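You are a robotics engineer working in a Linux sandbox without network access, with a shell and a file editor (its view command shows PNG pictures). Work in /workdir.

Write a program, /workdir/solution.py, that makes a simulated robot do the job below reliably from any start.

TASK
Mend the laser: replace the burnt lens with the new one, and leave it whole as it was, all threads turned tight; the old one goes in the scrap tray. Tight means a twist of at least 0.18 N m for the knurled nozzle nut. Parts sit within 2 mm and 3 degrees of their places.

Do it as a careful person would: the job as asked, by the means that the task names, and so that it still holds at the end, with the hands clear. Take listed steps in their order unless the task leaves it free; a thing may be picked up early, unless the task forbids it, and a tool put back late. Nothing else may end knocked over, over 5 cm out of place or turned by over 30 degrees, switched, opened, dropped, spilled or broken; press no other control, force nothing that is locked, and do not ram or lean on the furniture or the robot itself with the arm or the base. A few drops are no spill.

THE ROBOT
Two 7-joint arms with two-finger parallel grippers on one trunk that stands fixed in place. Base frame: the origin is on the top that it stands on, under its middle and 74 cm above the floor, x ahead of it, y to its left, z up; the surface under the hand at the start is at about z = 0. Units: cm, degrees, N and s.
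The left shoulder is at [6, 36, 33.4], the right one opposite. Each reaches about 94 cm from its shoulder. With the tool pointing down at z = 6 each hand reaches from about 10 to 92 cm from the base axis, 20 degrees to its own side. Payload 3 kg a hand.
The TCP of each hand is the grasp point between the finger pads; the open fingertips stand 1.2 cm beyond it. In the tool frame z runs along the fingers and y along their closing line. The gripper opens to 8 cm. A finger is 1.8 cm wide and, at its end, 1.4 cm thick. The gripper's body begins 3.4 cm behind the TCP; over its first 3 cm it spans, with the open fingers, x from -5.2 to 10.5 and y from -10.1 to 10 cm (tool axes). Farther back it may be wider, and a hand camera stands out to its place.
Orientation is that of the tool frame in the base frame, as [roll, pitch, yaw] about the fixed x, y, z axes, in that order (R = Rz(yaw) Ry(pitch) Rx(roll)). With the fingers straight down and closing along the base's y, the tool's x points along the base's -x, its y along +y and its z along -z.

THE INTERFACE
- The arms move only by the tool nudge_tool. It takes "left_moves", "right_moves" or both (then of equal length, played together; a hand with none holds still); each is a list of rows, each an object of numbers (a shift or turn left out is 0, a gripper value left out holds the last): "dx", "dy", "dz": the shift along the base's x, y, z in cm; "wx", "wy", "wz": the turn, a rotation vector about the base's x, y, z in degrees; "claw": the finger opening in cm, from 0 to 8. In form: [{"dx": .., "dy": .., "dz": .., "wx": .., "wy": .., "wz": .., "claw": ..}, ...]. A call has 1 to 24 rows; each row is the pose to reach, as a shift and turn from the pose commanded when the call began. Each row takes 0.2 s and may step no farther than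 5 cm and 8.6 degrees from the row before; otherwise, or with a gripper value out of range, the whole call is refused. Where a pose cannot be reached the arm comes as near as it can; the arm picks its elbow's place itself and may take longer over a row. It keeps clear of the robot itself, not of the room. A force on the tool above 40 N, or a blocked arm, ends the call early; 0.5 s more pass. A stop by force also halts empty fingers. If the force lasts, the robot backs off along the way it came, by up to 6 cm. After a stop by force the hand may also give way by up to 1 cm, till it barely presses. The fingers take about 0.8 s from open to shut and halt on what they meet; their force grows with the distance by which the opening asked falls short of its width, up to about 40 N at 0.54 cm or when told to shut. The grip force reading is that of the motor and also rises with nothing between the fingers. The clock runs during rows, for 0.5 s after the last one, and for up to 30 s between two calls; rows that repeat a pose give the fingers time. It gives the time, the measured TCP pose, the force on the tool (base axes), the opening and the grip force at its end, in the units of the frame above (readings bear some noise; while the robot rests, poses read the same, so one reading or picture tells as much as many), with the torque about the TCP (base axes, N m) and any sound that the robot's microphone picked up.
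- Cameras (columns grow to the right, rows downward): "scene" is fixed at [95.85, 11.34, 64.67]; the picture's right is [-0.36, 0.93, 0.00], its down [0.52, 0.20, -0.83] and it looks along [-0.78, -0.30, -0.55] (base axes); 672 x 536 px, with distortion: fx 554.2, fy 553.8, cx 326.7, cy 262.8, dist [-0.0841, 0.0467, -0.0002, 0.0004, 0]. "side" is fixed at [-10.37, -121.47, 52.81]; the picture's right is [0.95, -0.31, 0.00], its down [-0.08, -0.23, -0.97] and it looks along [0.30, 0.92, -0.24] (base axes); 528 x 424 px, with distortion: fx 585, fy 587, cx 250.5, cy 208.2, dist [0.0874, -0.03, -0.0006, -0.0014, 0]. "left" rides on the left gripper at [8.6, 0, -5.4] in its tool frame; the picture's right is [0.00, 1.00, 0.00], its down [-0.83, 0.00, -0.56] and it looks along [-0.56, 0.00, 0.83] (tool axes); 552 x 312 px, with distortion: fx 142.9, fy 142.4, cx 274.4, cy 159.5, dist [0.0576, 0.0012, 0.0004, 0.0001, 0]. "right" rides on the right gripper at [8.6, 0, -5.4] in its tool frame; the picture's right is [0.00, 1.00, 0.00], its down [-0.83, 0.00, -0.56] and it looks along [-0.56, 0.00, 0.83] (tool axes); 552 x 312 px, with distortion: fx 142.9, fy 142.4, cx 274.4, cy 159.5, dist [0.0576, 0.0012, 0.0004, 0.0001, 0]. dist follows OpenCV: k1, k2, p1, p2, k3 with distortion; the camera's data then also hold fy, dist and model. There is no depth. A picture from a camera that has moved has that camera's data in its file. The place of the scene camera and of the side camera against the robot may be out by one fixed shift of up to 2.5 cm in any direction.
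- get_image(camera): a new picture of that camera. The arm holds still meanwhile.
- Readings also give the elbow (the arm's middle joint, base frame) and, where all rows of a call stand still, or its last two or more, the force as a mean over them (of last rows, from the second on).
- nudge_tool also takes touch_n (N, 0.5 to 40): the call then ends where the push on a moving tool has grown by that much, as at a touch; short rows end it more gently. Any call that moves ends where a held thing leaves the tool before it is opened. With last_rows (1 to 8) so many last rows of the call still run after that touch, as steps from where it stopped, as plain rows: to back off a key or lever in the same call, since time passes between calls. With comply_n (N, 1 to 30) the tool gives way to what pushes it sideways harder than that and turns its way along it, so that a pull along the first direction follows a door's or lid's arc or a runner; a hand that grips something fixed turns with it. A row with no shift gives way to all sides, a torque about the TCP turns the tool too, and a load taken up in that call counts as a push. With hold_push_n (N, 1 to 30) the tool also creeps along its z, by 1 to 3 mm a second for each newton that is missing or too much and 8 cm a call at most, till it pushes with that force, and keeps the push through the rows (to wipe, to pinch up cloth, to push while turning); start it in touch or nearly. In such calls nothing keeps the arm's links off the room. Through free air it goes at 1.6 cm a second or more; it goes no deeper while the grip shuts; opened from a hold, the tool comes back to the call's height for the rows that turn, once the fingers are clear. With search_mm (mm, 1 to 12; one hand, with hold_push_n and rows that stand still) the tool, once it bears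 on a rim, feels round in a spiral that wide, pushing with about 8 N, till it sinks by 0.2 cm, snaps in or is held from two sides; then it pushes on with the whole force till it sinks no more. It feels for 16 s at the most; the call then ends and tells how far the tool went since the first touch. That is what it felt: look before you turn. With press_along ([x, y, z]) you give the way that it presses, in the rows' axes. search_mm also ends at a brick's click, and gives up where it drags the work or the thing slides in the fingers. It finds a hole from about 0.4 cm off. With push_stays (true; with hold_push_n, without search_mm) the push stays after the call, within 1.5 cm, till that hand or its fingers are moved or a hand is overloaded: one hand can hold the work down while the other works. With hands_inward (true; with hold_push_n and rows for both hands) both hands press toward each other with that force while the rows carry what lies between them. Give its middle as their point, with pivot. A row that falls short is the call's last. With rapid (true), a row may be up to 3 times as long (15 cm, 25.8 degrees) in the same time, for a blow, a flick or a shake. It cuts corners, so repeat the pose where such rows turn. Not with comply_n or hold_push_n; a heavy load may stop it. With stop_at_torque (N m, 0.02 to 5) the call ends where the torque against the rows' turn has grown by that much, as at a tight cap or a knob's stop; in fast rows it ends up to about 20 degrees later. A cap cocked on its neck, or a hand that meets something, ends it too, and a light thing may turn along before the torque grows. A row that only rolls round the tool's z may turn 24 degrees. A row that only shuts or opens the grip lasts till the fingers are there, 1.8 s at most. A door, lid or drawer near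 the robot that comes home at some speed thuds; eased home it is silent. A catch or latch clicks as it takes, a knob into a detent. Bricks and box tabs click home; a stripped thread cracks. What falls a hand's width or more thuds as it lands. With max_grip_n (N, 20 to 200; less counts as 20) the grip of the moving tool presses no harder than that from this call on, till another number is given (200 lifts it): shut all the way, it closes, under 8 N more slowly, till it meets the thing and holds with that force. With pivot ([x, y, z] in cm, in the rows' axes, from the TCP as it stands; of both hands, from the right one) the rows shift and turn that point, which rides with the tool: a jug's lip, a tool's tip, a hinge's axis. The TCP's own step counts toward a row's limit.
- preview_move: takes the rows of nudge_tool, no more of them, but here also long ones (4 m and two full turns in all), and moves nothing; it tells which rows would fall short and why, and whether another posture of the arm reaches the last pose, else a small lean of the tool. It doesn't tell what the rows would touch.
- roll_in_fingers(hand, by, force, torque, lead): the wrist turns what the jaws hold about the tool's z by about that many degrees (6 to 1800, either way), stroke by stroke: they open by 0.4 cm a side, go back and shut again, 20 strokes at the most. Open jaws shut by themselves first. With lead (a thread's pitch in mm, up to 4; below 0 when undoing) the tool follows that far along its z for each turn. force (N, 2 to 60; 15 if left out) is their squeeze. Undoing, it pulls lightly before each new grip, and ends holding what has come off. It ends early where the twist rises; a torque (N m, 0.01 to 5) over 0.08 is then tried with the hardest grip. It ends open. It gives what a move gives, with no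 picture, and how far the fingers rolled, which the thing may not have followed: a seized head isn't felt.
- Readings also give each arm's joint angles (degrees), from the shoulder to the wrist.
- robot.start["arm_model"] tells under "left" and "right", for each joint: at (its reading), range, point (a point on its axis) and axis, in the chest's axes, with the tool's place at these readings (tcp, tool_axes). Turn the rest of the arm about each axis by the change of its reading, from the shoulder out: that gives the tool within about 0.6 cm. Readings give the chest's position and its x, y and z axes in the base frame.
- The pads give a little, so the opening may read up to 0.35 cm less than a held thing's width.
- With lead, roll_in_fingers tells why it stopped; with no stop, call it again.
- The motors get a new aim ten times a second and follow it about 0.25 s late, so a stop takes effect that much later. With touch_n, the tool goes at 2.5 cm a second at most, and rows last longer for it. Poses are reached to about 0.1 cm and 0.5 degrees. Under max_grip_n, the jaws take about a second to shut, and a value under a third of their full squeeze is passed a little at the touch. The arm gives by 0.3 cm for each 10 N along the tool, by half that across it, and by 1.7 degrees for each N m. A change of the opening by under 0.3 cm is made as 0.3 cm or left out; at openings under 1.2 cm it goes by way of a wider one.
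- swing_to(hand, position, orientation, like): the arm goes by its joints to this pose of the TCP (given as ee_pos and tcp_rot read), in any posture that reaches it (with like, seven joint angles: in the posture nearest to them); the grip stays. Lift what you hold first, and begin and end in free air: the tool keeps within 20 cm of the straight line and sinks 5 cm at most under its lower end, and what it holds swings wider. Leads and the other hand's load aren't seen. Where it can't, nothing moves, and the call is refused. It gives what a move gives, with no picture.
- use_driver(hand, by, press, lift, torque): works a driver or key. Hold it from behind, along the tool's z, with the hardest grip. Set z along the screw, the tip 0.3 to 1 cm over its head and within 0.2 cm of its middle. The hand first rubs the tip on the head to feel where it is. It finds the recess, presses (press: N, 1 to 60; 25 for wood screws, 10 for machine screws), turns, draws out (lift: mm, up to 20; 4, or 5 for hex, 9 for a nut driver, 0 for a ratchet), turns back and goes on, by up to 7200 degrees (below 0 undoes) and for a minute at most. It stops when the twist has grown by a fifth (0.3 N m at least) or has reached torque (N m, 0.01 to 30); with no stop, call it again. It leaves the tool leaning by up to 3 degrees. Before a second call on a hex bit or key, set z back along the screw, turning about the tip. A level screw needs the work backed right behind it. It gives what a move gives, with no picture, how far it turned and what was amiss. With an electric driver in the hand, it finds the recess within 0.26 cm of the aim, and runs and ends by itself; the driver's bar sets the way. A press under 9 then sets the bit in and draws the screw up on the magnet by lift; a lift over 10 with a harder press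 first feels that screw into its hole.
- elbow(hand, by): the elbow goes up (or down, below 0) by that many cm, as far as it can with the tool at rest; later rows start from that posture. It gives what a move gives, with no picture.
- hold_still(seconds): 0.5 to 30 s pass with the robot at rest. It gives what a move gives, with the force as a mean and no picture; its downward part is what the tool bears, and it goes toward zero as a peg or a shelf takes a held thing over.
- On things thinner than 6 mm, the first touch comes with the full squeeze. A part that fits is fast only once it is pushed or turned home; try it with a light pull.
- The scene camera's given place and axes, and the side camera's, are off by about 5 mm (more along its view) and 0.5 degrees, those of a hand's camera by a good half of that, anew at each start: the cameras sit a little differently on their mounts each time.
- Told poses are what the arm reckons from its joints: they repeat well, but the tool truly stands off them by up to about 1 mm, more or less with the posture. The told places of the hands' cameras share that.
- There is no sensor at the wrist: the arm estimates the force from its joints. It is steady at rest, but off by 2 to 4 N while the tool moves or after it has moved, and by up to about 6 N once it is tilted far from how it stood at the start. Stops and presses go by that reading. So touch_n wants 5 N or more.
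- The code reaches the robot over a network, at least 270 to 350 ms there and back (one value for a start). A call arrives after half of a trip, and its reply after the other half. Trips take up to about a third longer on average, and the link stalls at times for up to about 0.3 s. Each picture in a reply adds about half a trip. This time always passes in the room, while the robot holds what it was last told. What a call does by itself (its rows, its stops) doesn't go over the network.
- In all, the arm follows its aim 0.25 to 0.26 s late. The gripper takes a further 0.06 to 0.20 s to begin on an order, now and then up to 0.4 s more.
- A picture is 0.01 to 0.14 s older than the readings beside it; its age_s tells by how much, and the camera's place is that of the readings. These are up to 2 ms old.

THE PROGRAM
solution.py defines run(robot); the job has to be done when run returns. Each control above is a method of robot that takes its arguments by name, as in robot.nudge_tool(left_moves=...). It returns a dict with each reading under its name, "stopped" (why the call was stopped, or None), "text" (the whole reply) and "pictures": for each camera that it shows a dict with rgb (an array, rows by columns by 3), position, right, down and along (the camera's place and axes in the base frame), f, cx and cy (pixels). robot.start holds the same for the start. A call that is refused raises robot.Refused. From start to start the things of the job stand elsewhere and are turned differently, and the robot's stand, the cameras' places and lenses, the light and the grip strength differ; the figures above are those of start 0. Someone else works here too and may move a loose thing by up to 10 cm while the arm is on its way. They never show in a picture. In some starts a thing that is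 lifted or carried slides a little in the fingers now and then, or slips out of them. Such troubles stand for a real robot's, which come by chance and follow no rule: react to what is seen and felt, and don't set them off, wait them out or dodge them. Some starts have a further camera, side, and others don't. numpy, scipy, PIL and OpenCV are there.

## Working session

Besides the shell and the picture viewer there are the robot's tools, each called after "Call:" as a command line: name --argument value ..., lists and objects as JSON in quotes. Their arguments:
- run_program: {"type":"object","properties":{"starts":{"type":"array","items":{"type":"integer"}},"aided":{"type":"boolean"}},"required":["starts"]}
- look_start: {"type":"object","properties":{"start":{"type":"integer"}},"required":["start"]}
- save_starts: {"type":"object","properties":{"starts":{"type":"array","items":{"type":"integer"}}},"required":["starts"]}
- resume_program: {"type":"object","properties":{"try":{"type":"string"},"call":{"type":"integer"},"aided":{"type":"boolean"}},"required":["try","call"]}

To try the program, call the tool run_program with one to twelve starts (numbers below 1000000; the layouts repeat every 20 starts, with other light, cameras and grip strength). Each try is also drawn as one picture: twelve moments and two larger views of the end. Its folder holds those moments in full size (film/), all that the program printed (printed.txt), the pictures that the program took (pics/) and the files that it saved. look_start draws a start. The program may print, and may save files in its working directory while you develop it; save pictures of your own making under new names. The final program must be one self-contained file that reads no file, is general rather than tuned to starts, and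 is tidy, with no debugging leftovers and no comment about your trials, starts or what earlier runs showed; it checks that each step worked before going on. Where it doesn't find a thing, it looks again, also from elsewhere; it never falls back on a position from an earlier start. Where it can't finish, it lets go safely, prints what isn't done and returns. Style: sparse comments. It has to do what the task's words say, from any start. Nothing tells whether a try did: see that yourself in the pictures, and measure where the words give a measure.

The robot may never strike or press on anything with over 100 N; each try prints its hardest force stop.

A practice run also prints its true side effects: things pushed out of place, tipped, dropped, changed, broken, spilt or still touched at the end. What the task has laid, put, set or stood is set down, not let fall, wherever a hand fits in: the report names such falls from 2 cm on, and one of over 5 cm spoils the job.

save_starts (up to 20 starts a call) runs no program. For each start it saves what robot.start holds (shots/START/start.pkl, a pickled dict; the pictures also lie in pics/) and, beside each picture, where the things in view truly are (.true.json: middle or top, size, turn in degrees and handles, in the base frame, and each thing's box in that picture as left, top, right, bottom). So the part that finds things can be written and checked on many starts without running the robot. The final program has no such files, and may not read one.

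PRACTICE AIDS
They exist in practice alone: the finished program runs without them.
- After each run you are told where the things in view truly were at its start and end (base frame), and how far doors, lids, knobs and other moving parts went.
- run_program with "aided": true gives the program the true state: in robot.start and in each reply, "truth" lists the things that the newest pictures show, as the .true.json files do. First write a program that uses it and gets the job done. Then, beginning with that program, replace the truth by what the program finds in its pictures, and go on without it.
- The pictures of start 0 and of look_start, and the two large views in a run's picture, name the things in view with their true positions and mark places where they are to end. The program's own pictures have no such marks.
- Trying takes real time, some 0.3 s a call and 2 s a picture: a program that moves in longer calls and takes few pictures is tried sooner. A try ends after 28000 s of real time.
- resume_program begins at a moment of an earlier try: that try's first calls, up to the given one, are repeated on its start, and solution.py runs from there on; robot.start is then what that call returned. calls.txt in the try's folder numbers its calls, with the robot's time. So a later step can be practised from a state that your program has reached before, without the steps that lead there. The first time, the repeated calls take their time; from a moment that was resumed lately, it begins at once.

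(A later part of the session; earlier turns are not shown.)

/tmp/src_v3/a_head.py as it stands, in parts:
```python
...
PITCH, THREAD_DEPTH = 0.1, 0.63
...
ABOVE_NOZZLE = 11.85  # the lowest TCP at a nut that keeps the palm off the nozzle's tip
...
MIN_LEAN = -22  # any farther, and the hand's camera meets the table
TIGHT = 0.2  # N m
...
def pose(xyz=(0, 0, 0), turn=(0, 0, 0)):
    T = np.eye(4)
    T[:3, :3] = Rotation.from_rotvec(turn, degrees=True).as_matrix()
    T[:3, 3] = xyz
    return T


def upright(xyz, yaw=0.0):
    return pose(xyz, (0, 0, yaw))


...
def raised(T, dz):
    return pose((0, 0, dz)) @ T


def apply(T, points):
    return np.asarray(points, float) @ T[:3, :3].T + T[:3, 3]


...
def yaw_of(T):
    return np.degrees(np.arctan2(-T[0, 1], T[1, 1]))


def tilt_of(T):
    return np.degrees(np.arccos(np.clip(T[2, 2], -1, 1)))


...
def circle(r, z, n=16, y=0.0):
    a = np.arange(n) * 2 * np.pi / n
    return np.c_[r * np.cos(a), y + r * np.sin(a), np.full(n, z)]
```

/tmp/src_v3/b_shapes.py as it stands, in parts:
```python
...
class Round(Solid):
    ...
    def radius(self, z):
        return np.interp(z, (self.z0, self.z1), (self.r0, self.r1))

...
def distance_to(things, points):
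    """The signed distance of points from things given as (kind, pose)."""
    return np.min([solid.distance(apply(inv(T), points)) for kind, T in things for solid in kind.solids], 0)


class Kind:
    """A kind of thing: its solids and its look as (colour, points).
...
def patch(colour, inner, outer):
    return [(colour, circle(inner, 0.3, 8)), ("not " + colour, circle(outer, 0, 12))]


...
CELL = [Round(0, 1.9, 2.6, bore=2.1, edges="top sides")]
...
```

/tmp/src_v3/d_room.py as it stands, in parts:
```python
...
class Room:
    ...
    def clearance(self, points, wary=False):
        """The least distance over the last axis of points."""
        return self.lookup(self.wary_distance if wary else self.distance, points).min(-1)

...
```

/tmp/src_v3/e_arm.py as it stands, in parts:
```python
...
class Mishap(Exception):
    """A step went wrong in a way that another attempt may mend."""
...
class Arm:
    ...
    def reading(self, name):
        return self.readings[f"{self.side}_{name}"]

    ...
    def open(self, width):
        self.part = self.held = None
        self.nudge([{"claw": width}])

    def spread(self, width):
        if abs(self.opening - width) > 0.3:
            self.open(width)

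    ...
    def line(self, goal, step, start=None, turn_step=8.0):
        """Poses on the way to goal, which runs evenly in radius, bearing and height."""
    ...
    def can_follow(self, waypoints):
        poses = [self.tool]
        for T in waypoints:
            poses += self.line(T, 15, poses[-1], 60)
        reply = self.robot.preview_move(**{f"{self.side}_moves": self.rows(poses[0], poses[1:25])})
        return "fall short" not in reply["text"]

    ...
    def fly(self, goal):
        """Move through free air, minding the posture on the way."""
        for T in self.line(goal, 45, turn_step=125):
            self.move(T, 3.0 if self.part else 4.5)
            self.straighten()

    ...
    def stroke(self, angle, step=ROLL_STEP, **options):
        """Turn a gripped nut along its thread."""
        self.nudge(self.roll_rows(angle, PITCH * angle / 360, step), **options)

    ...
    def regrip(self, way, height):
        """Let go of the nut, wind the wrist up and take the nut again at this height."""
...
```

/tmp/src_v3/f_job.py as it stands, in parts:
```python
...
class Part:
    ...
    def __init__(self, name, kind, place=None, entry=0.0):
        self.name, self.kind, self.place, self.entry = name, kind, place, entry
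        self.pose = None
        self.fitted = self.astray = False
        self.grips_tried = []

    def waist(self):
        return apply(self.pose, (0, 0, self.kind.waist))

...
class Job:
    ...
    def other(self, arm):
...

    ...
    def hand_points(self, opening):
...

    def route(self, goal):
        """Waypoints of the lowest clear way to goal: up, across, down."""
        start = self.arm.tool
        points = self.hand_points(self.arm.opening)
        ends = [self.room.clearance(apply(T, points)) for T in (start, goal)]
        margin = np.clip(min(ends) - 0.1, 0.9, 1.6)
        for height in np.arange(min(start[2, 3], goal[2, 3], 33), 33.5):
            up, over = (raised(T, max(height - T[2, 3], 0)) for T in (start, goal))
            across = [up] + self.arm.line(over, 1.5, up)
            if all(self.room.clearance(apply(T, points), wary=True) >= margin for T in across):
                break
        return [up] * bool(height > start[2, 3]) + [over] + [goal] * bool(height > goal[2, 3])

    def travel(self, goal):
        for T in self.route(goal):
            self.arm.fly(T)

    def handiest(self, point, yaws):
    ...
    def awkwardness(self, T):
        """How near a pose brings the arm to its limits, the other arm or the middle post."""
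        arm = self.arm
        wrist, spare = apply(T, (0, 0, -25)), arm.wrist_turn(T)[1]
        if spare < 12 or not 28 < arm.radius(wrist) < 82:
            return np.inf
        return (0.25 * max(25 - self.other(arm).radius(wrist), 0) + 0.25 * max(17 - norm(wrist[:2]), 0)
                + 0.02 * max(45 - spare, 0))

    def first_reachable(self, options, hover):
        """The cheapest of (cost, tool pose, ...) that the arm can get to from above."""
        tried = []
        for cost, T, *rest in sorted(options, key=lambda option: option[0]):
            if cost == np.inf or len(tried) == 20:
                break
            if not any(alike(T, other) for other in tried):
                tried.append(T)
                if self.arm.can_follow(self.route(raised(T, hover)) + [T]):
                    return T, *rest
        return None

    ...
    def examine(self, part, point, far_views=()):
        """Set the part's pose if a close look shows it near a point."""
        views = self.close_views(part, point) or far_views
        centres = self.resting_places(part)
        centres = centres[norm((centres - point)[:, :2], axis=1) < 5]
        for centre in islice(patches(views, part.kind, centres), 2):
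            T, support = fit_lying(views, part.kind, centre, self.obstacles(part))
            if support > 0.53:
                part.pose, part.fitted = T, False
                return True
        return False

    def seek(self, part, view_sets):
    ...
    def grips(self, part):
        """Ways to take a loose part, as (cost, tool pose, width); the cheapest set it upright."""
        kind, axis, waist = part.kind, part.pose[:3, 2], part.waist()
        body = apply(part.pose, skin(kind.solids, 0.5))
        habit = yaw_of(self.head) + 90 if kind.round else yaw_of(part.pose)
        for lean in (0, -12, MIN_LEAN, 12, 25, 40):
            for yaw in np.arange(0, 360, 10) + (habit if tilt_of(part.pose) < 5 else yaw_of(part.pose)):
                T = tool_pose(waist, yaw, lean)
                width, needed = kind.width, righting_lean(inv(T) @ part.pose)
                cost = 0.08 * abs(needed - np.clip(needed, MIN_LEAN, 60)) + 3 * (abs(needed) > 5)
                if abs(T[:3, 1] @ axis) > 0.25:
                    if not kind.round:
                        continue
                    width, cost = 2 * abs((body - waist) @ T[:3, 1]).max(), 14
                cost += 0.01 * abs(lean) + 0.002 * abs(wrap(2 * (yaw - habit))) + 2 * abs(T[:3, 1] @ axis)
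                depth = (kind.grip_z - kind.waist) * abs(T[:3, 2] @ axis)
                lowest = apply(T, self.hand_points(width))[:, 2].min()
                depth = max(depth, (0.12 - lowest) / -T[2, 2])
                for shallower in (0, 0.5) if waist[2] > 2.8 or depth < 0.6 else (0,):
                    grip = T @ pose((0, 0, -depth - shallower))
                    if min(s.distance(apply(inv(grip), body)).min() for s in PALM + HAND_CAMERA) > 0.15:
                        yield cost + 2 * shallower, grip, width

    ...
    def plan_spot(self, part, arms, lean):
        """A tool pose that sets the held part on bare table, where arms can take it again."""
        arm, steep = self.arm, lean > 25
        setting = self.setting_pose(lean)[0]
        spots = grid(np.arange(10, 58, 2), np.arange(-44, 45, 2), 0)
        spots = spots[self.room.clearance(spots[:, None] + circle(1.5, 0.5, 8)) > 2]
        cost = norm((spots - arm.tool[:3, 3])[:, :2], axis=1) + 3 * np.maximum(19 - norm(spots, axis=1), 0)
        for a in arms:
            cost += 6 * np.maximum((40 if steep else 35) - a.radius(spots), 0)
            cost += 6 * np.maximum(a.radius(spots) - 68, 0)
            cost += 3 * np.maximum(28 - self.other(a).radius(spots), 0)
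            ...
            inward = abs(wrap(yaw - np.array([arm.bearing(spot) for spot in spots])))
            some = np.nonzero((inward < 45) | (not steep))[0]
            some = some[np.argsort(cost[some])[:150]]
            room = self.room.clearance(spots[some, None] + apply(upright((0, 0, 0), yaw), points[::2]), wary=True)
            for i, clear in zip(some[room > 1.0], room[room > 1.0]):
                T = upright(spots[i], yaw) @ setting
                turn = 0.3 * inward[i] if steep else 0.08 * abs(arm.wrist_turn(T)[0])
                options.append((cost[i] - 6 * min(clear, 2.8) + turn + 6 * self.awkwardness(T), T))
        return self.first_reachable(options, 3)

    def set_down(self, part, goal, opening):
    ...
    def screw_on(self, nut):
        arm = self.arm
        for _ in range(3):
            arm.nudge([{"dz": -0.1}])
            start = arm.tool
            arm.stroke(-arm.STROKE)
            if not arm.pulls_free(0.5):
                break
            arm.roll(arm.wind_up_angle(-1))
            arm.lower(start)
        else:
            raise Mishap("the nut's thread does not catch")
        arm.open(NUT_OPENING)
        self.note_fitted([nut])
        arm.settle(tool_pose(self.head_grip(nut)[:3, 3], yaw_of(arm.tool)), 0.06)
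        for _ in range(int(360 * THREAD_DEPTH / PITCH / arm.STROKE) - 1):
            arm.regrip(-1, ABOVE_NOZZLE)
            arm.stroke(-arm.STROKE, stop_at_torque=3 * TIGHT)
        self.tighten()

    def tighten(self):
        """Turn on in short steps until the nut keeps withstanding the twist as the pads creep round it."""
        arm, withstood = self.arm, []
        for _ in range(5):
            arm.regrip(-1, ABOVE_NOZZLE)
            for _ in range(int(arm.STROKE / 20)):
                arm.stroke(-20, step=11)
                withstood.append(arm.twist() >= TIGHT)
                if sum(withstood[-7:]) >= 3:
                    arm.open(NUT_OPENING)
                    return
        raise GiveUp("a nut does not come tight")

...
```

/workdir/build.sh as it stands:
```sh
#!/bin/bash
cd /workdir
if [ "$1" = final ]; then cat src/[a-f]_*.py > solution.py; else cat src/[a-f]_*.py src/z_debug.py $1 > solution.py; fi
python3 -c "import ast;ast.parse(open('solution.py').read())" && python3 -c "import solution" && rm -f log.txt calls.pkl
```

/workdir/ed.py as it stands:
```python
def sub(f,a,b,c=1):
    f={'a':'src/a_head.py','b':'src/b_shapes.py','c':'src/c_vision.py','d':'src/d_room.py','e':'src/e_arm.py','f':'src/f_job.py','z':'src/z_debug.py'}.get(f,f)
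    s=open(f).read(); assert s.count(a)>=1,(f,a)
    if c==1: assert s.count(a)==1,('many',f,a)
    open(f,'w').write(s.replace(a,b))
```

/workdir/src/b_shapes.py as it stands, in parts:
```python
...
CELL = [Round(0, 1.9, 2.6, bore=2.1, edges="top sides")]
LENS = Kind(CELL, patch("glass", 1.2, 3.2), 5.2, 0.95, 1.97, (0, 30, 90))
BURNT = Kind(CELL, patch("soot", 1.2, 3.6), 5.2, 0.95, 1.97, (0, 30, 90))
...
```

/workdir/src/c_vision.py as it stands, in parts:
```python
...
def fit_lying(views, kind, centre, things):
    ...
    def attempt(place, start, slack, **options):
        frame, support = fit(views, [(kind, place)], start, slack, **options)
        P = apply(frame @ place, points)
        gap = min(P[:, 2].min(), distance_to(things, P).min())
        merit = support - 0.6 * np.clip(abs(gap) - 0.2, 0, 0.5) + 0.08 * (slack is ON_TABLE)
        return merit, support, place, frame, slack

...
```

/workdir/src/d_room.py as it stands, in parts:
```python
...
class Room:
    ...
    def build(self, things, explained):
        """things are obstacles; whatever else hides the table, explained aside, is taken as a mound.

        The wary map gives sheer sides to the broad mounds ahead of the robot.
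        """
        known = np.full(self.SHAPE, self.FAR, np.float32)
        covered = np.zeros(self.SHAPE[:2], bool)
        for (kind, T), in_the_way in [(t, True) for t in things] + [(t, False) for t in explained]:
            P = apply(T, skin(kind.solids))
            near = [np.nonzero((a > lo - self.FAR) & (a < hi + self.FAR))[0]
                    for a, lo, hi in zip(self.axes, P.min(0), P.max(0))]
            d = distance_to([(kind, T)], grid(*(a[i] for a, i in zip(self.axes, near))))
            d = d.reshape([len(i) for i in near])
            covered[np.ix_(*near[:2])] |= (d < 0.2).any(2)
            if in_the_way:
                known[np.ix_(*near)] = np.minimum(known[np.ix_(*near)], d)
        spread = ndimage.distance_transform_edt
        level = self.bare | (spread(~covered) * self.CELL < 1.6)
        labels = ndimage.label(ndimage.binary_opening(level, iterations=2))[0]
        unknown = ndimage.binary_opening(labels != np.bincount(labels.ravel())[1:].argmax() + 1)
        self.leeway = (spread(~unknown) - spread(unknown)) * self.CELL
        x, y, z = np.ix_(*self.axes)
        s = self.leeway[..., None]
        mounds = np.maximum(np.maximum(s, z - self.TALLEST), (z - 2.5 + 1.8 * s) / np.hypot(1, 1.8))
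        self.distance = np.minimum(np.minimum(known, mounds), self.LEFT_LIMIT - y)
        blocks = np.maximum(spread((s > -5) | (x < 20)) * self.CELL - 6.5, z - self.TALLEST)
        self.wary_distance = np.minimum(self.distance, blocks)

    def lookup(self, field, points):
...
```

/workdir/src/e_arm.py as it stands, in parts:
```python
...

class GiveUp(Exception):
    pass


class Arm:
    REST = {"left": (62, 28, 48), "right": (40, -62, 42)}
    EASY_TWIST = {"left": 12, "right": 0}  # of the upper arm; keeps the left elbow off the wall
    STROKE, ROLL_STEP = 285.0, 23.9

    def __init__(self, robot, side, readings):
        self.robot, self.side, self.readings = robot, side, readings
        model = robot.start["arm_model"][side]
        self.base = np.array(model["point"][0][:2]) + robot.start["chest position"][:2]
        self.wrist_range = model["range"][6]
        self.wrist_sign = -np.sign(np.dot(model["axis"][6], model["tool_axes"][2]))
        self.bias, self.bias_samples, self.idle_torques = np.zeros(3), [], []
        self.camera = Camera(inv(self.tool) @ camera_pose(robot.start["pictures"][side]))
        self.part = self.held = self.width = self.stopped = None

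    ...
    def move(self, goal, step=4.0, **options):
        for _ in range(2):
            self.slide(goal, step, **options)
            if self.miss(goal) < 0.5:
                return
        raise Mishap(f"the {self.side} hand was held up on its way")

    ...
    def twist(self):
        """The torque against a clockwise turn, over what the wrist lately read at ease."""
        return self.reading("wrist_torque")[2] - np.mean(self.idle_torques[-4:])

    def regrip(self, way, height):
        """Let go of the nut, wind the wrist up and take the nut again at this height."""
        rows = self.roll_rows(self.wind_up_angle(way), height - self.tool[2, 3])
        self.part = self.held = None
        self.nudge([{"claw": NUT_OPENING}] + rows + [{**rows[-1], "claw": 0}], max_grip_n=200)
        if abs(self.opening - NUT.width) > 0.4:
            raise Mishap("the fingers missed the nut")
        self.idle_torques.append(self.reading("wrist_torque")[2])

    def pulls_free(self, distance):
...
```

```bash
cd /workdir && cat > /tmp/p6.py <<'E'
exec(open('/workdir/ed.py').read())
# 1 tighten
sub('e','self.bias, self.bias_samples, self.idle_torques = np.zeros(3), [], []','self.bias, self.bias_samples = np.zeros(3), []')
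sub('e','''        """The torque against a clockwise turn, over what the wrist lately read at ease."""
        return self.reading("wrist_torque")[2] - np.mean(self.idle_torques[-4:])''','''        """The torque against a clockwise turn."""
        return self.reading("wrist_torque")[2]''')
sub('e','''        self.idle_torques.append(self.reading("wrist_torque")[2])
''','')
sub('f','''        self.grips_tried = []

    def waist''','''        self.grips_tried = []
        self.idle_twist = 0.0

    def waist''')
sub('f','''        for _ in range(int(360 * THREAD_DEPTH / PITCH / arm.STROKE) - 1):
            arm.regrip(-1, ABOVE_NOZZLE)
            arm.stroke(-arm.STROKE, stop_at_torque=3 * TIGHT)
        self.tighten()

    def tighten(self):''','''        idle = []
        for _ in range(int(360 * THREAD_DEPTH / PITCH / arm.STROKE) - 1):
            arm.regrip(-1, ABOVE_NOZZLE)
            idle.append(arm.twist())
            arm.stroke(-arm.STROKE, stop_at_torque=3 * TIGHT)
            idle.append(arm.twist())
        nut.idle_twist = np.median(idle)
        self.tighten(nut)

    def tighten(self, nut):''')
sub('f','arm.twist() >= TIGHT','arm.twist() - nut.idle_twist >= TIGHT')
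sub('f','''        self.tighten()
        self.arm.move''','''        self.tighten(nut)
        self.arm.move''')
# 2 false lens
sub('b','LENS = Kind(CELL, patch("glass", 1.2, 3.2), 5.2,','LENS = Kind(CELL, patch("glass", 1.2, 3.2) + [("steel", circle(2.35, 0.8, 12))], 5.2,')
sub('c','''        gap = min(P[:, 2].min(), distance_to(things, P).min())
''','''        gap = min(P[:, 2].min(), distance_to(things, P).min())
        support *= gap > -0.6
''')
sub('f','''            if support > 0.53:
                part.pose, part.fitted = T, False
''','''            if support > 0.53:
                if tilt_of(T) < 4 and abs(T[2, 3]) < 0.25:
                    T = upright(T[:3, 3] * (1, 1, 0), yaw_of(T))
                part.pose, part.fitted = T, False
''')
# 3 wary map
sub('d','''        The wary map gives sheer sides to the broad mounds ahead of the robot.
''','''        In the wary map the mounds ahead of the robot are broader and steep at their left and right.
''')
sub('d','''        x, y, z = np.ix_(*self.axes)
        s = self.leeway[..., None]
        mounds = np.maximum(np.maximum(s, z - self.TALLEST), (z - 2.5 + 1.8 * s) / np.hypot(1, 1.8))
        self.distance = np.minimum(np.minimum(known, mounds), self.LEFT_LIMIT - y)
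        blocks = np.maximum(spread((s > -5) | (x < 20)) * self.CELL - 6.5, z - self.TALLEST)
        self.wary_distance = np.minimum(self.distance, blocks)
''','''        self.distance = np.minimum(np.minimum(known, self.mounds(self.leeway)),
                                   self.LEFT_LIMIT - self.axes[1][:, None])
        broad = ndimage.maximum_filter(unknown & (self.axes[0][:, None] > 20), (1, 13))
        leeway = (spread(~broad) - spread(broad, sampling=(1, 6))) * self.CELL
        self.wary_distance = np.minimum(self.distance, self.mounds(leeway))

    def mounds(self, leeway):
        s, z = leeway[..., None], self.axes[2]
        return np.maximum(np.maximum(s, z - self.TALLEST), (z - 2.5 + 1.8 * s) / np.hypot(1, 1.8))
''')
sub('f','''        ends = [self.room.clearance(apply(T, points)) for T in (start, goal)]
        margin = np.clip(min(ends) - 0.1, 0.9, 1.6)
''','''
        def room(poses, wary):
            return min(self.room.clearance(apply(T, points), wary) for T in poses)

        margin = np.clip(room([start, goal], False) - 0.1, 0.9, 1.6)
        wary_margin = np.clip(room([start, goal], True) - 0.1, -1.0, margin)
''')
sub('f','''            if all(self.room.clearance(apply(T, points), wary=True) >= margin for T in across):
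''','''            if room(across, False) >= margin and room(across, True) >= wary_margin:
''')
# 4 lens near the right base
sub('e','"right": (40, -62, 42)}','"right": (19, -82, 38)}')
sub('f','for lean in (0, -12, MIN_LEAN, 12, 25, 40):','for lean in (0, -12, MIN_LEAN, 12, 25, 40, 55):')
sub('f','''                lowest = apply(T, self.hand_points(width))[:, 2].min()
                depth = max(depth, (0.12 - lowest) / -T[2, 2])
                for shallower in (0, 0.5) if waist[2] > 2.8 or depth < 0.6 else (0,):
                    grip = T @ pose((0, 0, -depth - shallower))
''','''                T = T @ pose((0, 0, -depth))
                lift = max(0.12 - apply(T, self.hand_points(width))[:, 2].min(), 0)
                for shallower in (0, 0.5) if waist[2] > 2.8 or depth + lift < 0.6 else (0,):
                    grip = raised(T, lift) @ pose((0, 0, -shallower))
''')
sub('f','len(tried) == 20','len(tried) == 70')
# 5 stuck near the other arm
sub('f','0.25 * max(25 - self.other(arm).radius(wrist), 0)','0.6 * max(25 - self.other(arm).radius(wrist), 0)')
sub('f','arm, steep = self.arm, lean > 25','arm, steep = self.arm, lean > 45')
sub('f','''        return self.first_reachable(options, 3)
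''','''        return self.first_reachable(options, 3, 12)
''')
sub('f','''    def first_reachable(self, options, hover):
        """The cheapest of (cost, tool pose, ...) that the arm can get to from above."""''','''    def first_reachable(self, options, hover, retreat=0):
        """The cheapest of (cost, tool pose, ...) that the arm can get to from above and rise from."""''')
sub('f','self.route(raised(T, hover)) + [T]):','self.route(raised(T, hover)) + [T, raised(T, retreat)]):')
sub('e','''class GiveUp(Exception):''','''class OutOfReach(Mishap):
    pass


class GiveUp(Exception):''')
sub('e','''        raise Mishap(f"the {self.side} hand was held up on its way")''','''        raise (Mishap if self.stopped else OutOfReach)(f"the {self.side} hand was held up on its way")''')
sub('f','''    def travel(self, goal):
        for T in self.route(goal):
            self.arm.fly(T)
''','''    def travel(self, goal, detours=2):
        try:
            for T in self.route(goal):
                self.arm.fly(T)
        except OutOfReach:
            if not detours or not self.sidestep():
                raise
            self.travel(goal, detours - 1)

    def sidestep(self):
        """Shift the hand to where the arm has more room; False if there is no such place."""
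        arm, points = self.arm, self.hand_points(self.arm.opening)
        for T in sorted((pose(shift) @ arm.tool for shift in circle(8, 0, 8)), key=self.awkwardness):
            room = min(self.room.clearance(apply(between, points)) for between in arm.line(T, 1.5))
            if room > 0.8 and arm.can_follow([T, raised(T, 4)]):
                arm.fly(T)
                return True
        return False
''')
# 6 straighten
sub('e','''        for _ in range(5):
            like = np.array(self.reading("joint angles"))
            twist = like[2] - self.EASY_TWIST[self.side]
            if abs(twist) < 15:
                return
''','''        twist = np.inf
        while True:
            like = np.array(self.reading("joint angles"))
            before, twist = twist, like[2] - self.EASY_TWIST[self.side]
            if not 18 < abs(twist) < abs(before) - 5:
                return
''')
E
python3 /tmp/p6.py && ./build.sh && grep -n "steep" src/f_job.py
```

```text
521:        arm, steep = self.arm, lean > 45
527:            cost += 6 * np.maximum((40 if steep else 35) - a.radius(spots), 0)
536:                  for again in ([0, MIN_LEAN] if steep else [0])]
541:            some = np.nonzero((inward < 45) | (not steep))[0]
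546:                turn = 0.3 * inward[i] if steep else 0.08 * abs(arm.wrist_turn(T)[0])
```

Call:
run_program --starts '[0,3,4,11,15,2,5,12,13,16,17,19]' --aided true

```text
start 0: the program ran to its end; ended at 986 s after 471 calls; force stops 0; side effects: none; picture: runs/024_start0/film.png
truly, at the start (base frame, cm): lens middle [15.6, -23.1, 1.0], turned -178.0 degrees; pressure ring middle [31.0, -11.0, 8.1], turned -90.0 degrees; gas nozzle middle [31.0, -11.0, 12.0], turned -90.0 degrees; knurled nozzle nut middle [31.0, -5.5, 10.6], turned -90.0 degrees; knurled nozzle nut middle [31.0, -16.5, 10.6], turned -90.0 degrees; burnt lens middle [31.0, -11.0, 6.9], turned -90.0 degrees; scrap tray top [31.0, 19.0, 0.4], turned -90.0 degrees; leaflet middle [62.3, -4.1, 13.3], turned -93.0 degrees; scrap tray middle [31.0, 19.0, 1.4], turned -90.0 degrees
truly, at the end (base frame, cm): lens middle [31.0, -10.9, 6.9], turned -25.0 degrees; pressure ring middle [31.1, -10.9, 8.1], turned -110.0 degrees; gas nozzle middle [30.9, -11.0, 12.0], turned -90.0 degrees; knurled nozzle nut middle [31.0, -5.5, 10.6], turned 92.0 degrees; knurled nozzle nut middle [31.0, -16.5, 10.6], turned 3.0 degrees; burnt lens middle [30.7, 19.1, 1.4], turned -133.0 degrees; scrap tray top [31.0, 19.0, 0.4], turned -90.0 degrees
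Trying again: the nozzle nut slipped.
Trying again: the new lens slipped.
Trying again: the new lens slipped.
The lens is replaced and the head is whole and tight.

start 3: the program ran to its end; ended at 781 s after 375 calls; force stops 0; side effects: none; picture: runs/024_start3/film.png
truly, at the start (base frame, cm): lens middle [14.4, -8.7, 1.0], turned 91.0 degrees; pressure ring middle [26.0, -6.0, 8.1], turned -90.0 degrees; gas nozzle middle [26.0, -6.0, 12.0], turned -90.0 degrees; knurled nozzle nut middle [26.0, -0.5, 10.6], turned -90.0 degrees; knurled nozzle nut middle [26.0, -11.5, 10.6], turned -90.0 degrees; burnt lens middle [26.0, -6.0, 6.9], turned -90.0 degrees; scrap tray top [26.0, 24.0, 0.4], turned -90.0 degrees; leaflet middle [55.4, -10.3, 13.3], turned -106.0 degrees; torch middle [63.0, 38.0, 2.2], turned -70.0 degrees
truly, at the end (base frame, cm): lens middle [26.0, -6.0, 6.9], turned 1.0 degrees; pressure ring middle [26.0, -6.0, 8.1], turned -90.0 degrees; gas nozzle middle [26.0, -6.0, 12.0], turned -90.0 degrees; knurled nozzle nut middle [26.0, -0.5, 10.6], turned 75.0 degrees; knurled nozzle nut middle [26.0, -11.5, 10.6], turned -20.0 degrees; burnt lens middle [26.1, 24.2, 1.4], turned -45.0 degrees; scrap tray top [26.0, 24.0, 0.4], turned -90.0 degrees
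The lens is replaced and the head is whole and tight.

start 4: the program ran to its end; ended at 886 s after 437 calls; force stops 0; side effects: none; picture: runs/024_start4/film.png
truly, at the start (base frame, cm): lens middle [4.7, -20.3, 1.0], turned 161.0 degrees; pressure ring middle [21.0, -11.0, 8.1], turned -90.0 degrees; gas nozzle middle [21.0, -11.0, 12.0], turned -90.0 degrees; knurled nozzle nut middle [21.0, -5.5, 10.6], turned -90.0 degrees; knurled nozzle nut middle [21.0, -16.5, 10.6], turned -90.0 degrees; burnt lens middle [21.0, -11.0, 6.9], turned -90.0 degrees; scrap tray top [21.0, 19.0, 0.4], turned -90.0 degrees; leaflet middle [52.7, 0.3, 13.3], turned -102.0 degrees
truly, at the end (base frame, cm): lens middle [20.9, -11.0, 6.9], turned -158.0 degrees; pressure ring middle [21.0, -11.0, 8.1], turned -41.0 degrees; gas nozzle middle [21.0, -11.0, 12.0], turned -91.0 degrees; knurled nozzle nut middle [21.0, -5.5, 10.6], turned 83.0 degrees; knurled nozzle nut middle [21.0, -16.5, 10.6], turned 60.0 degrees; burnt lens middle [21.2, 18.9, 1.4], turned -26.0 degrees; scrap tray top [21.0, 19.0, 0.4], turned -90.0 degrees
Trying again: the laser head does not look as expected.
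Trying again: the left hand was held up on its way.
Trying again: the left hand was held up on its way.
Trying again: the left hand was held up on its way.
The lens is replaced and the head is whole and tight.

start 11: the program ran to its end; ended at 870 s after 422 calls; force stops 0; side effects: none; picture: runs/024_start11/film.png
truly, at the start (base frame, cm): lens middle [22.3, -29.3, 1.0], turned -81.0 degrees; pressure ring middle [31.0, -6.0, 8.1], turned -90.0 degrees; gas nozzle middle [31.0, -6.0, 12.0], turned -90.0 degrees; knurled nozzle nut middle [31.0, -0.5, 10.6], turned -90.0 degrees; knurled nozzle nut middle [31.0, -11.5, 10.6], turned -90.0 degrees; burnt lens middle [31.0, -6.0, 6.9], turned -90.0 degrees; scrap tray top [31.0, 24.0, 0.4], turned -90.0 degrees; leaflet middle [61.6, -6.1, 13.3], turned -73.0 degrees
truly, at the end (base frame, cm): lens middle [31.0, -6.0, 6.9], turned -111.0 degrees; pressure ring middle [31.0, -5.9, 8.1], turned -85.0 degrees; gas nozzle middle [31.0, -6.0, 12.0], turned -90.0 degrees; knurled nozzle nut middle [31.0, -0.5, 10.6], turned -6.0 degrees; knurled nozzle nut middle [31.0, -11.5, 10.6], turned 4.0 degrees; burnt lens middle [31.1, 24.3, 1.4], turned -134.0 degrees; scrap tray top [31.0, 24.0, 0.4], turned -90.0 degrees
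The lens is replaced and the head is whole and tight.

start 15: the program ran to its end; ended at 505 s after 236 calls; force stops 0; side effects: none; picture: runs/024_start15/film.png
truly, at the start (base frame, cm): lens middle [15.8, -24.2, 1.0], turned 79.0 degrees; pressure ring middle [31.0, -6.0, 8.1], turned -90.0 degrees; gas nozzle middle [31.0, -6.0, 12.0], turned -90.0 degrees; knurled nozzle nut middle [31.0, -0.5, 10.6], turned -90.0 degrees; knurled nozzle nut middle [31.0, -11.5, 10.6], turned -90.0 degrees; burnt lens middle [31.0, -6.0, 6.9], turned -90.0 degrees; scrap tray top [31.0, 24.0, 0.4], turned -90.0 degrees; leaflet middle [55.0, -4.5, 13.3], turned -85.0 degrees
truly, at the end (base frame, cm): lens middle [15.9, -22.5, 1.0], turned 57.0 degrees; pressure ring middle [30.1, 10.0, 0.9], turned -90.0 degrees; gas nozzle middle [32.1, -26.1, 3.0], turned -90.0 degrees; knurled nozzle nut middle [18.1, 1.9, 0.8], turned -7.0 degrees; knurled nozzle nut middle [18.2, -10.0, 0.8], turned -9.0 degrees; burnt lens middle [31.0, 24.2, 1.4], turned -134.0 degrees; scrap tray top [31.0, 24.0, 0.4], turned -90.0 degrees
Trying again: the left hand was held up on its way.
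Trying again: the left hand was held up on its way.
Trying again: the left hand was held up on its way.
Trying again: the left hand was held up on its way.
Stopped: the left hand was held up on its way. Not done: fit the new lens; fit the pressure ring; fit the gas nozzle; fit the nozzle nut; fit the nozzle nut; check the nuts

start 2: the program ran to its end; ended at 851 s after 401 calls; force stops 0; side effects: none; picture: runs/024_start2/film.png
truly, at the start (base frame, cm): lens middle [29.9, -28.3, 1.0], turned -42.0 degrees; pressure ring middle [26.0, -6.0, 8.1], turned -90.0 degrees; gas nozzle middle [26.0, -6.0, 12.0], turned -90.0 degrees; knurled nozzle nut middle [26.0, -0.5, 10.6], turned -90.0 degrees; knurled nozzle nut middle [26.0, -11.5, 10.6], turned -90.0 degrees; burnt lens middle [26.0, -6.0, 6.9], turned -90.0 degrees; scrap tray top [26.0, 24.0, 0.4], turned -90.0 degrees; leaflet middle [56.7, -4.0, 13.3], turned -106.0 degrees
truly, at the end (base frame, cm): lens middle [26.0, -6.0, 6.9], turned -44.0 degrees; pressure ring middle [26.0, -5.9, 8.1], turned -90.0 degrees; gas nozzle middle [26.0, -6.0, 12.0], turned -90.0 degrees; knurled nozzle nut middle [26.0, -0.5, 10.6], turned 78.0 degrees; knurled nozzle nut middle [26.0, -11.5, 10.6], turned 177.0 degrees; burnt lens middle [26.1, 24.2, 1.4], turned -45.0 degrees; scrap tray top [26.0, 24.0, 0.4], turned -90.0 degrees
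Trying again: the nozzle nut slipped.
The lens is replaced and the head is whole and tight.

start 5: the program ran to its end; ended at 825 s after 385 calls; force stops 0; side effects: none; picture: runs/024_start5/film.png
truly, at the start (base frame, cm): lens middle [26.5, -20.1, 1.0], turned 138.0 degrees; pressure ring middle [26.0, -1.0, 8.1], turned -90.0 degrees; gas nozzle middle [26.0, -1.0, 12.0], turned -90.0 degrees; knurled nozzle nut middle [26.0, 4.5, 10.6], turned -90.0 degrees; knurled nozzle nut middle [26.0, -6.5, 10.6], turned -90.0 degrees; burnt lens middle [26.0, -1.0, 6.9], turned -90.0 degrees; scrap tray top [26.0, 29.0, 0.4], turned -90.0 degrees; leaflet middle [55.1, -5.6, 13.3], turned -100.0 degrees; torch middle [63.0, 43.0, 2.2], turned -70.0 degrees
truly, at the end (base frame, cm): lens middle [26.0, -0.9, 6.9], turned -82.0 degrees; pressure ring middle [26.0, -0.9, 8.1], turned -71.0 degrees; gas nozzle middle [26.0, -1.1, 12.0], turned -90.0 degrees; knurled nozzle nut middle [26.0, 4.5, 10.6], turned 137.0 degrees; knurled nozzle nut middle [26.0, -6.5, 10.6], turned -4.0 degrees; burnt lens middle [26.0, 29.1, 1.4], turned -133.0 degrees; scrap tray top [26.0, 29.0, 0.4], turned -90.0 degrees
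The lens is replaced and the head is whole and tight.

start 12: the program ran to its end; ended at 872 s after 419 calls; force stops 0; side effects: none; picture: runs/024_start12/film.png
truly, at the start (base frame, cm): lens middle [20.7, -4.7, 1.0], turned 71.0 degrees; pressure ring middle [31.0, -11.0, 8.1], turned -90.0 degrees; gas nozzle middle [31.0, -11.0, 12.0], turned -90.0 degrees; knurled nozzle nut middle [31.0, -5.5, 10.6], turned -90.0 degrees; knurled nozzle nut middle [31.0, -16.5, 10.6], turned -90.0 degrees; burnt lens middle [31.0, -11.0, 6.9], turned -90.0 degrees; scrap tray top [31.0, 19.0, 0.4], turned -90.0 degrees; leaflet middle [55.9, -4.2, 13.3], turned -89.0 degrees; torch middle [68.0, 33.0, 2.2], turned -70.0 degrees
truly, at the end (base frame, cm): lens middle [31.0, -11.0, 6.9], turned -16.0 degrees; pressure ring middle [31.1, -11.1, 8.1], turned -90.0 degrees; gas nozzle middle [31.1, -10.9, 12.0], turned -90.0 degrees; knurled nozzle nut middle [31.0, -5.5, 10.6], turned -8.0 degrees; knurled nozzle nut middle [31.0, -16.5, 10.6], turned 13.0 degrees; burnt lens middle [31.0, 19.2, 1.4], turned -45.0 degrees; scrap tray top [31.0, 19.0, 0.4], turned -90.0 degrees
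Trying again: the new lens does not sit right.
The lens is replaced and the head is whole and tight.

start 13: the program ran to its end; ended at 782 s after 384 calls; force stops 0; side effects: none; picture: runs/024_start13/film.png
truly, at the start (base frame, cm): lens middle [14.1, -0.5, 1.0], turned -116.0 degrees; pressure ring middle [26.0, 4.0, 8.1], turned -90.0 degrees; gas nozzle middle [26.0, 4.0, 12.0], turned -90.0 degrees; knurled nozzle nut middle [26.0, 9.5, 10.6], turned -90.0 degrees; knurled nozzle nut middle [26.0, -1.5, 10.6], turned -90.0 degrees; burnt lens middle [26.0, 4.0, 6.9], turned -90.0 degrees; scrap tray top [26.0, 34.0, 0.4], turned -90.0 degrees; leaflet middle [58.2, -5.2, 13.3], turned -101.0 degrees; torch middle [63.0, 48.0, 2.2], turned -70.0 degrees; scrap tray middle [26.0, 34.0, 1.4], turned -90.0 degrees
truly, at the end (base frame, cm): lens middle [26.0, 4.0, 6.9], turned -14.0 degrees; pressure ring middle [26.1, 4.0, 8.1], turned -90.0 degrees; gas nozzle middle [26.0, 4.0, 12.0], turned -90.0 degrees; knurled nozzle nut middle [26.0, 9.5, 10.6], turned -11.0 degrees; knurled nozzle nut middle [26.0, -1.5, 10.6], turned 72.0 degrees; burnt lens middle [26.0, 34.0, 1.4], turned -134.0 degrees; scrap tray top [26.0, 34.0, 0.4], turned -90.0 degrees
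The lens is replaced and the head is whole and tight.

start 16: the program ran to its end; ended at 916 s after 447 calls; force stops 0; side effects: none; picture: runs/024_start16/film.png
truly, at the start (base frame, cm): lens middle [21.0, -24.6, 1.0], turned -130.0 degrees; pressure ring middle [31.0, -11.0, 8.1], turned -90.0 degrees; gas nozzle middle [31.0, -11.0, 12.0], turned -90.0 degrees; knurled nozzle nut middle [31.0, -5.5, 10.6], turned -90.0 degrees; knurled nozzle nut middle [31.0, -16.5, 10.6], turned -90.0 degrees; burnt lens middle [31.0, -11.0, 6.9], turned -90.0 degrees; scrap tray top [31.0, 19.0, 0.4], turned -90.0 degrees; leaflet middle [54.4, -11.4, 13.3], turned -79.0 degrees; scrap tray middle [31.0, 19.0, 1.4], turned -90.0 degrees
truly, at the end (base frame, cm): lens middle [31.0, -11.0, 6.9], turned 51.0 degrees; pressure ring middle [31.0, -11.1, 8.1], turned 50.0 degrees; gas nozzle middle [31.1, -11.0, 12.0], turned -90.0 degrees; knurled nozzle nut middle [31.0, -5.5, 10.6], turned 67.0 degrees; knurled nozzle nut middle [31.0, -16.5, 10.6], turned 5.0 degrees; burnt lens middle [31.2, 19.1, 1.4], turned -133.0 degrees; scrap tray top [31.0, 19.0, 0.4], turned -90.0 degrees
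The lens is replaced and the head is whole and tight.

start 17: the program ran to its end; ended at 814 s after 369 calls; force stops 0; side effects: none; picture: runs/024_start17/film.png
truly, at the start (base frame, cm): lens middle [18.3, -18.7, 1.0], turned -42.0 degrees; pressure ring middle [26.0, -1.0, 8.1], turned -90.0 degrees; gas nozzle middle [26.0, -1.0, 12.0], turned -90.0 degrees; knurled nozzle nut middle [26.0, 4.5, 10.6], turned -90.0 degrees; knurled nozzle nut middle [26.0, -6.5, 10.6], turned -90.0 degrees; burnt lens middle [26.0, -1.0, 6.9], turned -90.0 degrees; leaflet middle [48.6, -4.3, 13.3], turned -71.0 degrees; torch middle [63.0, 43.0, 2.2], turned -70.0 degrees
truly, at the end (base frame, cm): lens middle [26.0, -1.0, 6.9], turned 8.0 degrees; pressure ring middle [26.0, -1.0, 8.1], turned -49.0 degrees; gas nozzle middle [25.9, -1.0, 12.0], turned -90.0 degrees; knurled nozzle nut middle [26.0, 4.5, 10.6], turned -9.0 degrees; knurled nozzle nut middle [26.0, -6.5, 10.6], turned 90.0 degrees; burnt lens middle [25.9, 29.0, 1.4], turned -45.0 degrees; scrap tray top [26.0, 29.0, 0.4], turned -90.0 degrees
The lens is replaced and the head is whole and tight.

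start 19: the program ran to its end; ended at 782 s after 371 calls; force stops 0; side effects: none; picture: runs/024_start19/film.png
truly, at the start (base frame, cm): lens middle [38.5, -22.5, 1.0], turned 180.0 degrees; pressure ring middle [31.0, -1.0, 8.1], turned -90.0 degrees; gas nozzle middle [31.0, -1.0, 12.0], turned -90.0 degrees; knurled nozzle nut middle [31.0, 4.5, 10.6], turned -90.0 degrees; knurled nozzle nut middle [31.0, -6.5, 10.6], turned -90.0 degrees; burnt lens middle [31.0, -1.0, 6.9], turned -90.0 degrees; scrap tray top [31.0, 29.0, 0.4], turned -90.0 degrees; scrap tray middle [31.0, 29.0, 1.4], turned -90.0 degrees; leaflet middle [65.0, -2.4, 13.3], turned -93.0 degrees; torch middle [68.0, 43.0, 2.2], turned -70.0 degrees
truly, at the end (base frame, cm): lens middle [31.0, -1.0, 6.9], turned -180.0 degrees; pressure ring middle [31.1, -1.0, 8.1], turned -90.0 degrees; gas nozzle middle [31.0, -1.0, 12.0], turned -90.0 degrees; knurled nozzle nut middle [31.0, 4.5, 10.6], turned 17.0 degrees; knurled nozzle nut middle [31.0, -6.5, 10.6], turned -89.0 degrees; burnt lens middle [30.5, 28.3, 1.4], turned -141.0 degrees; scrap tray top [31.0, 29.0, 0.4], turned -90.0 degrees
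The lens is replaced and the head is whole and tight.
```

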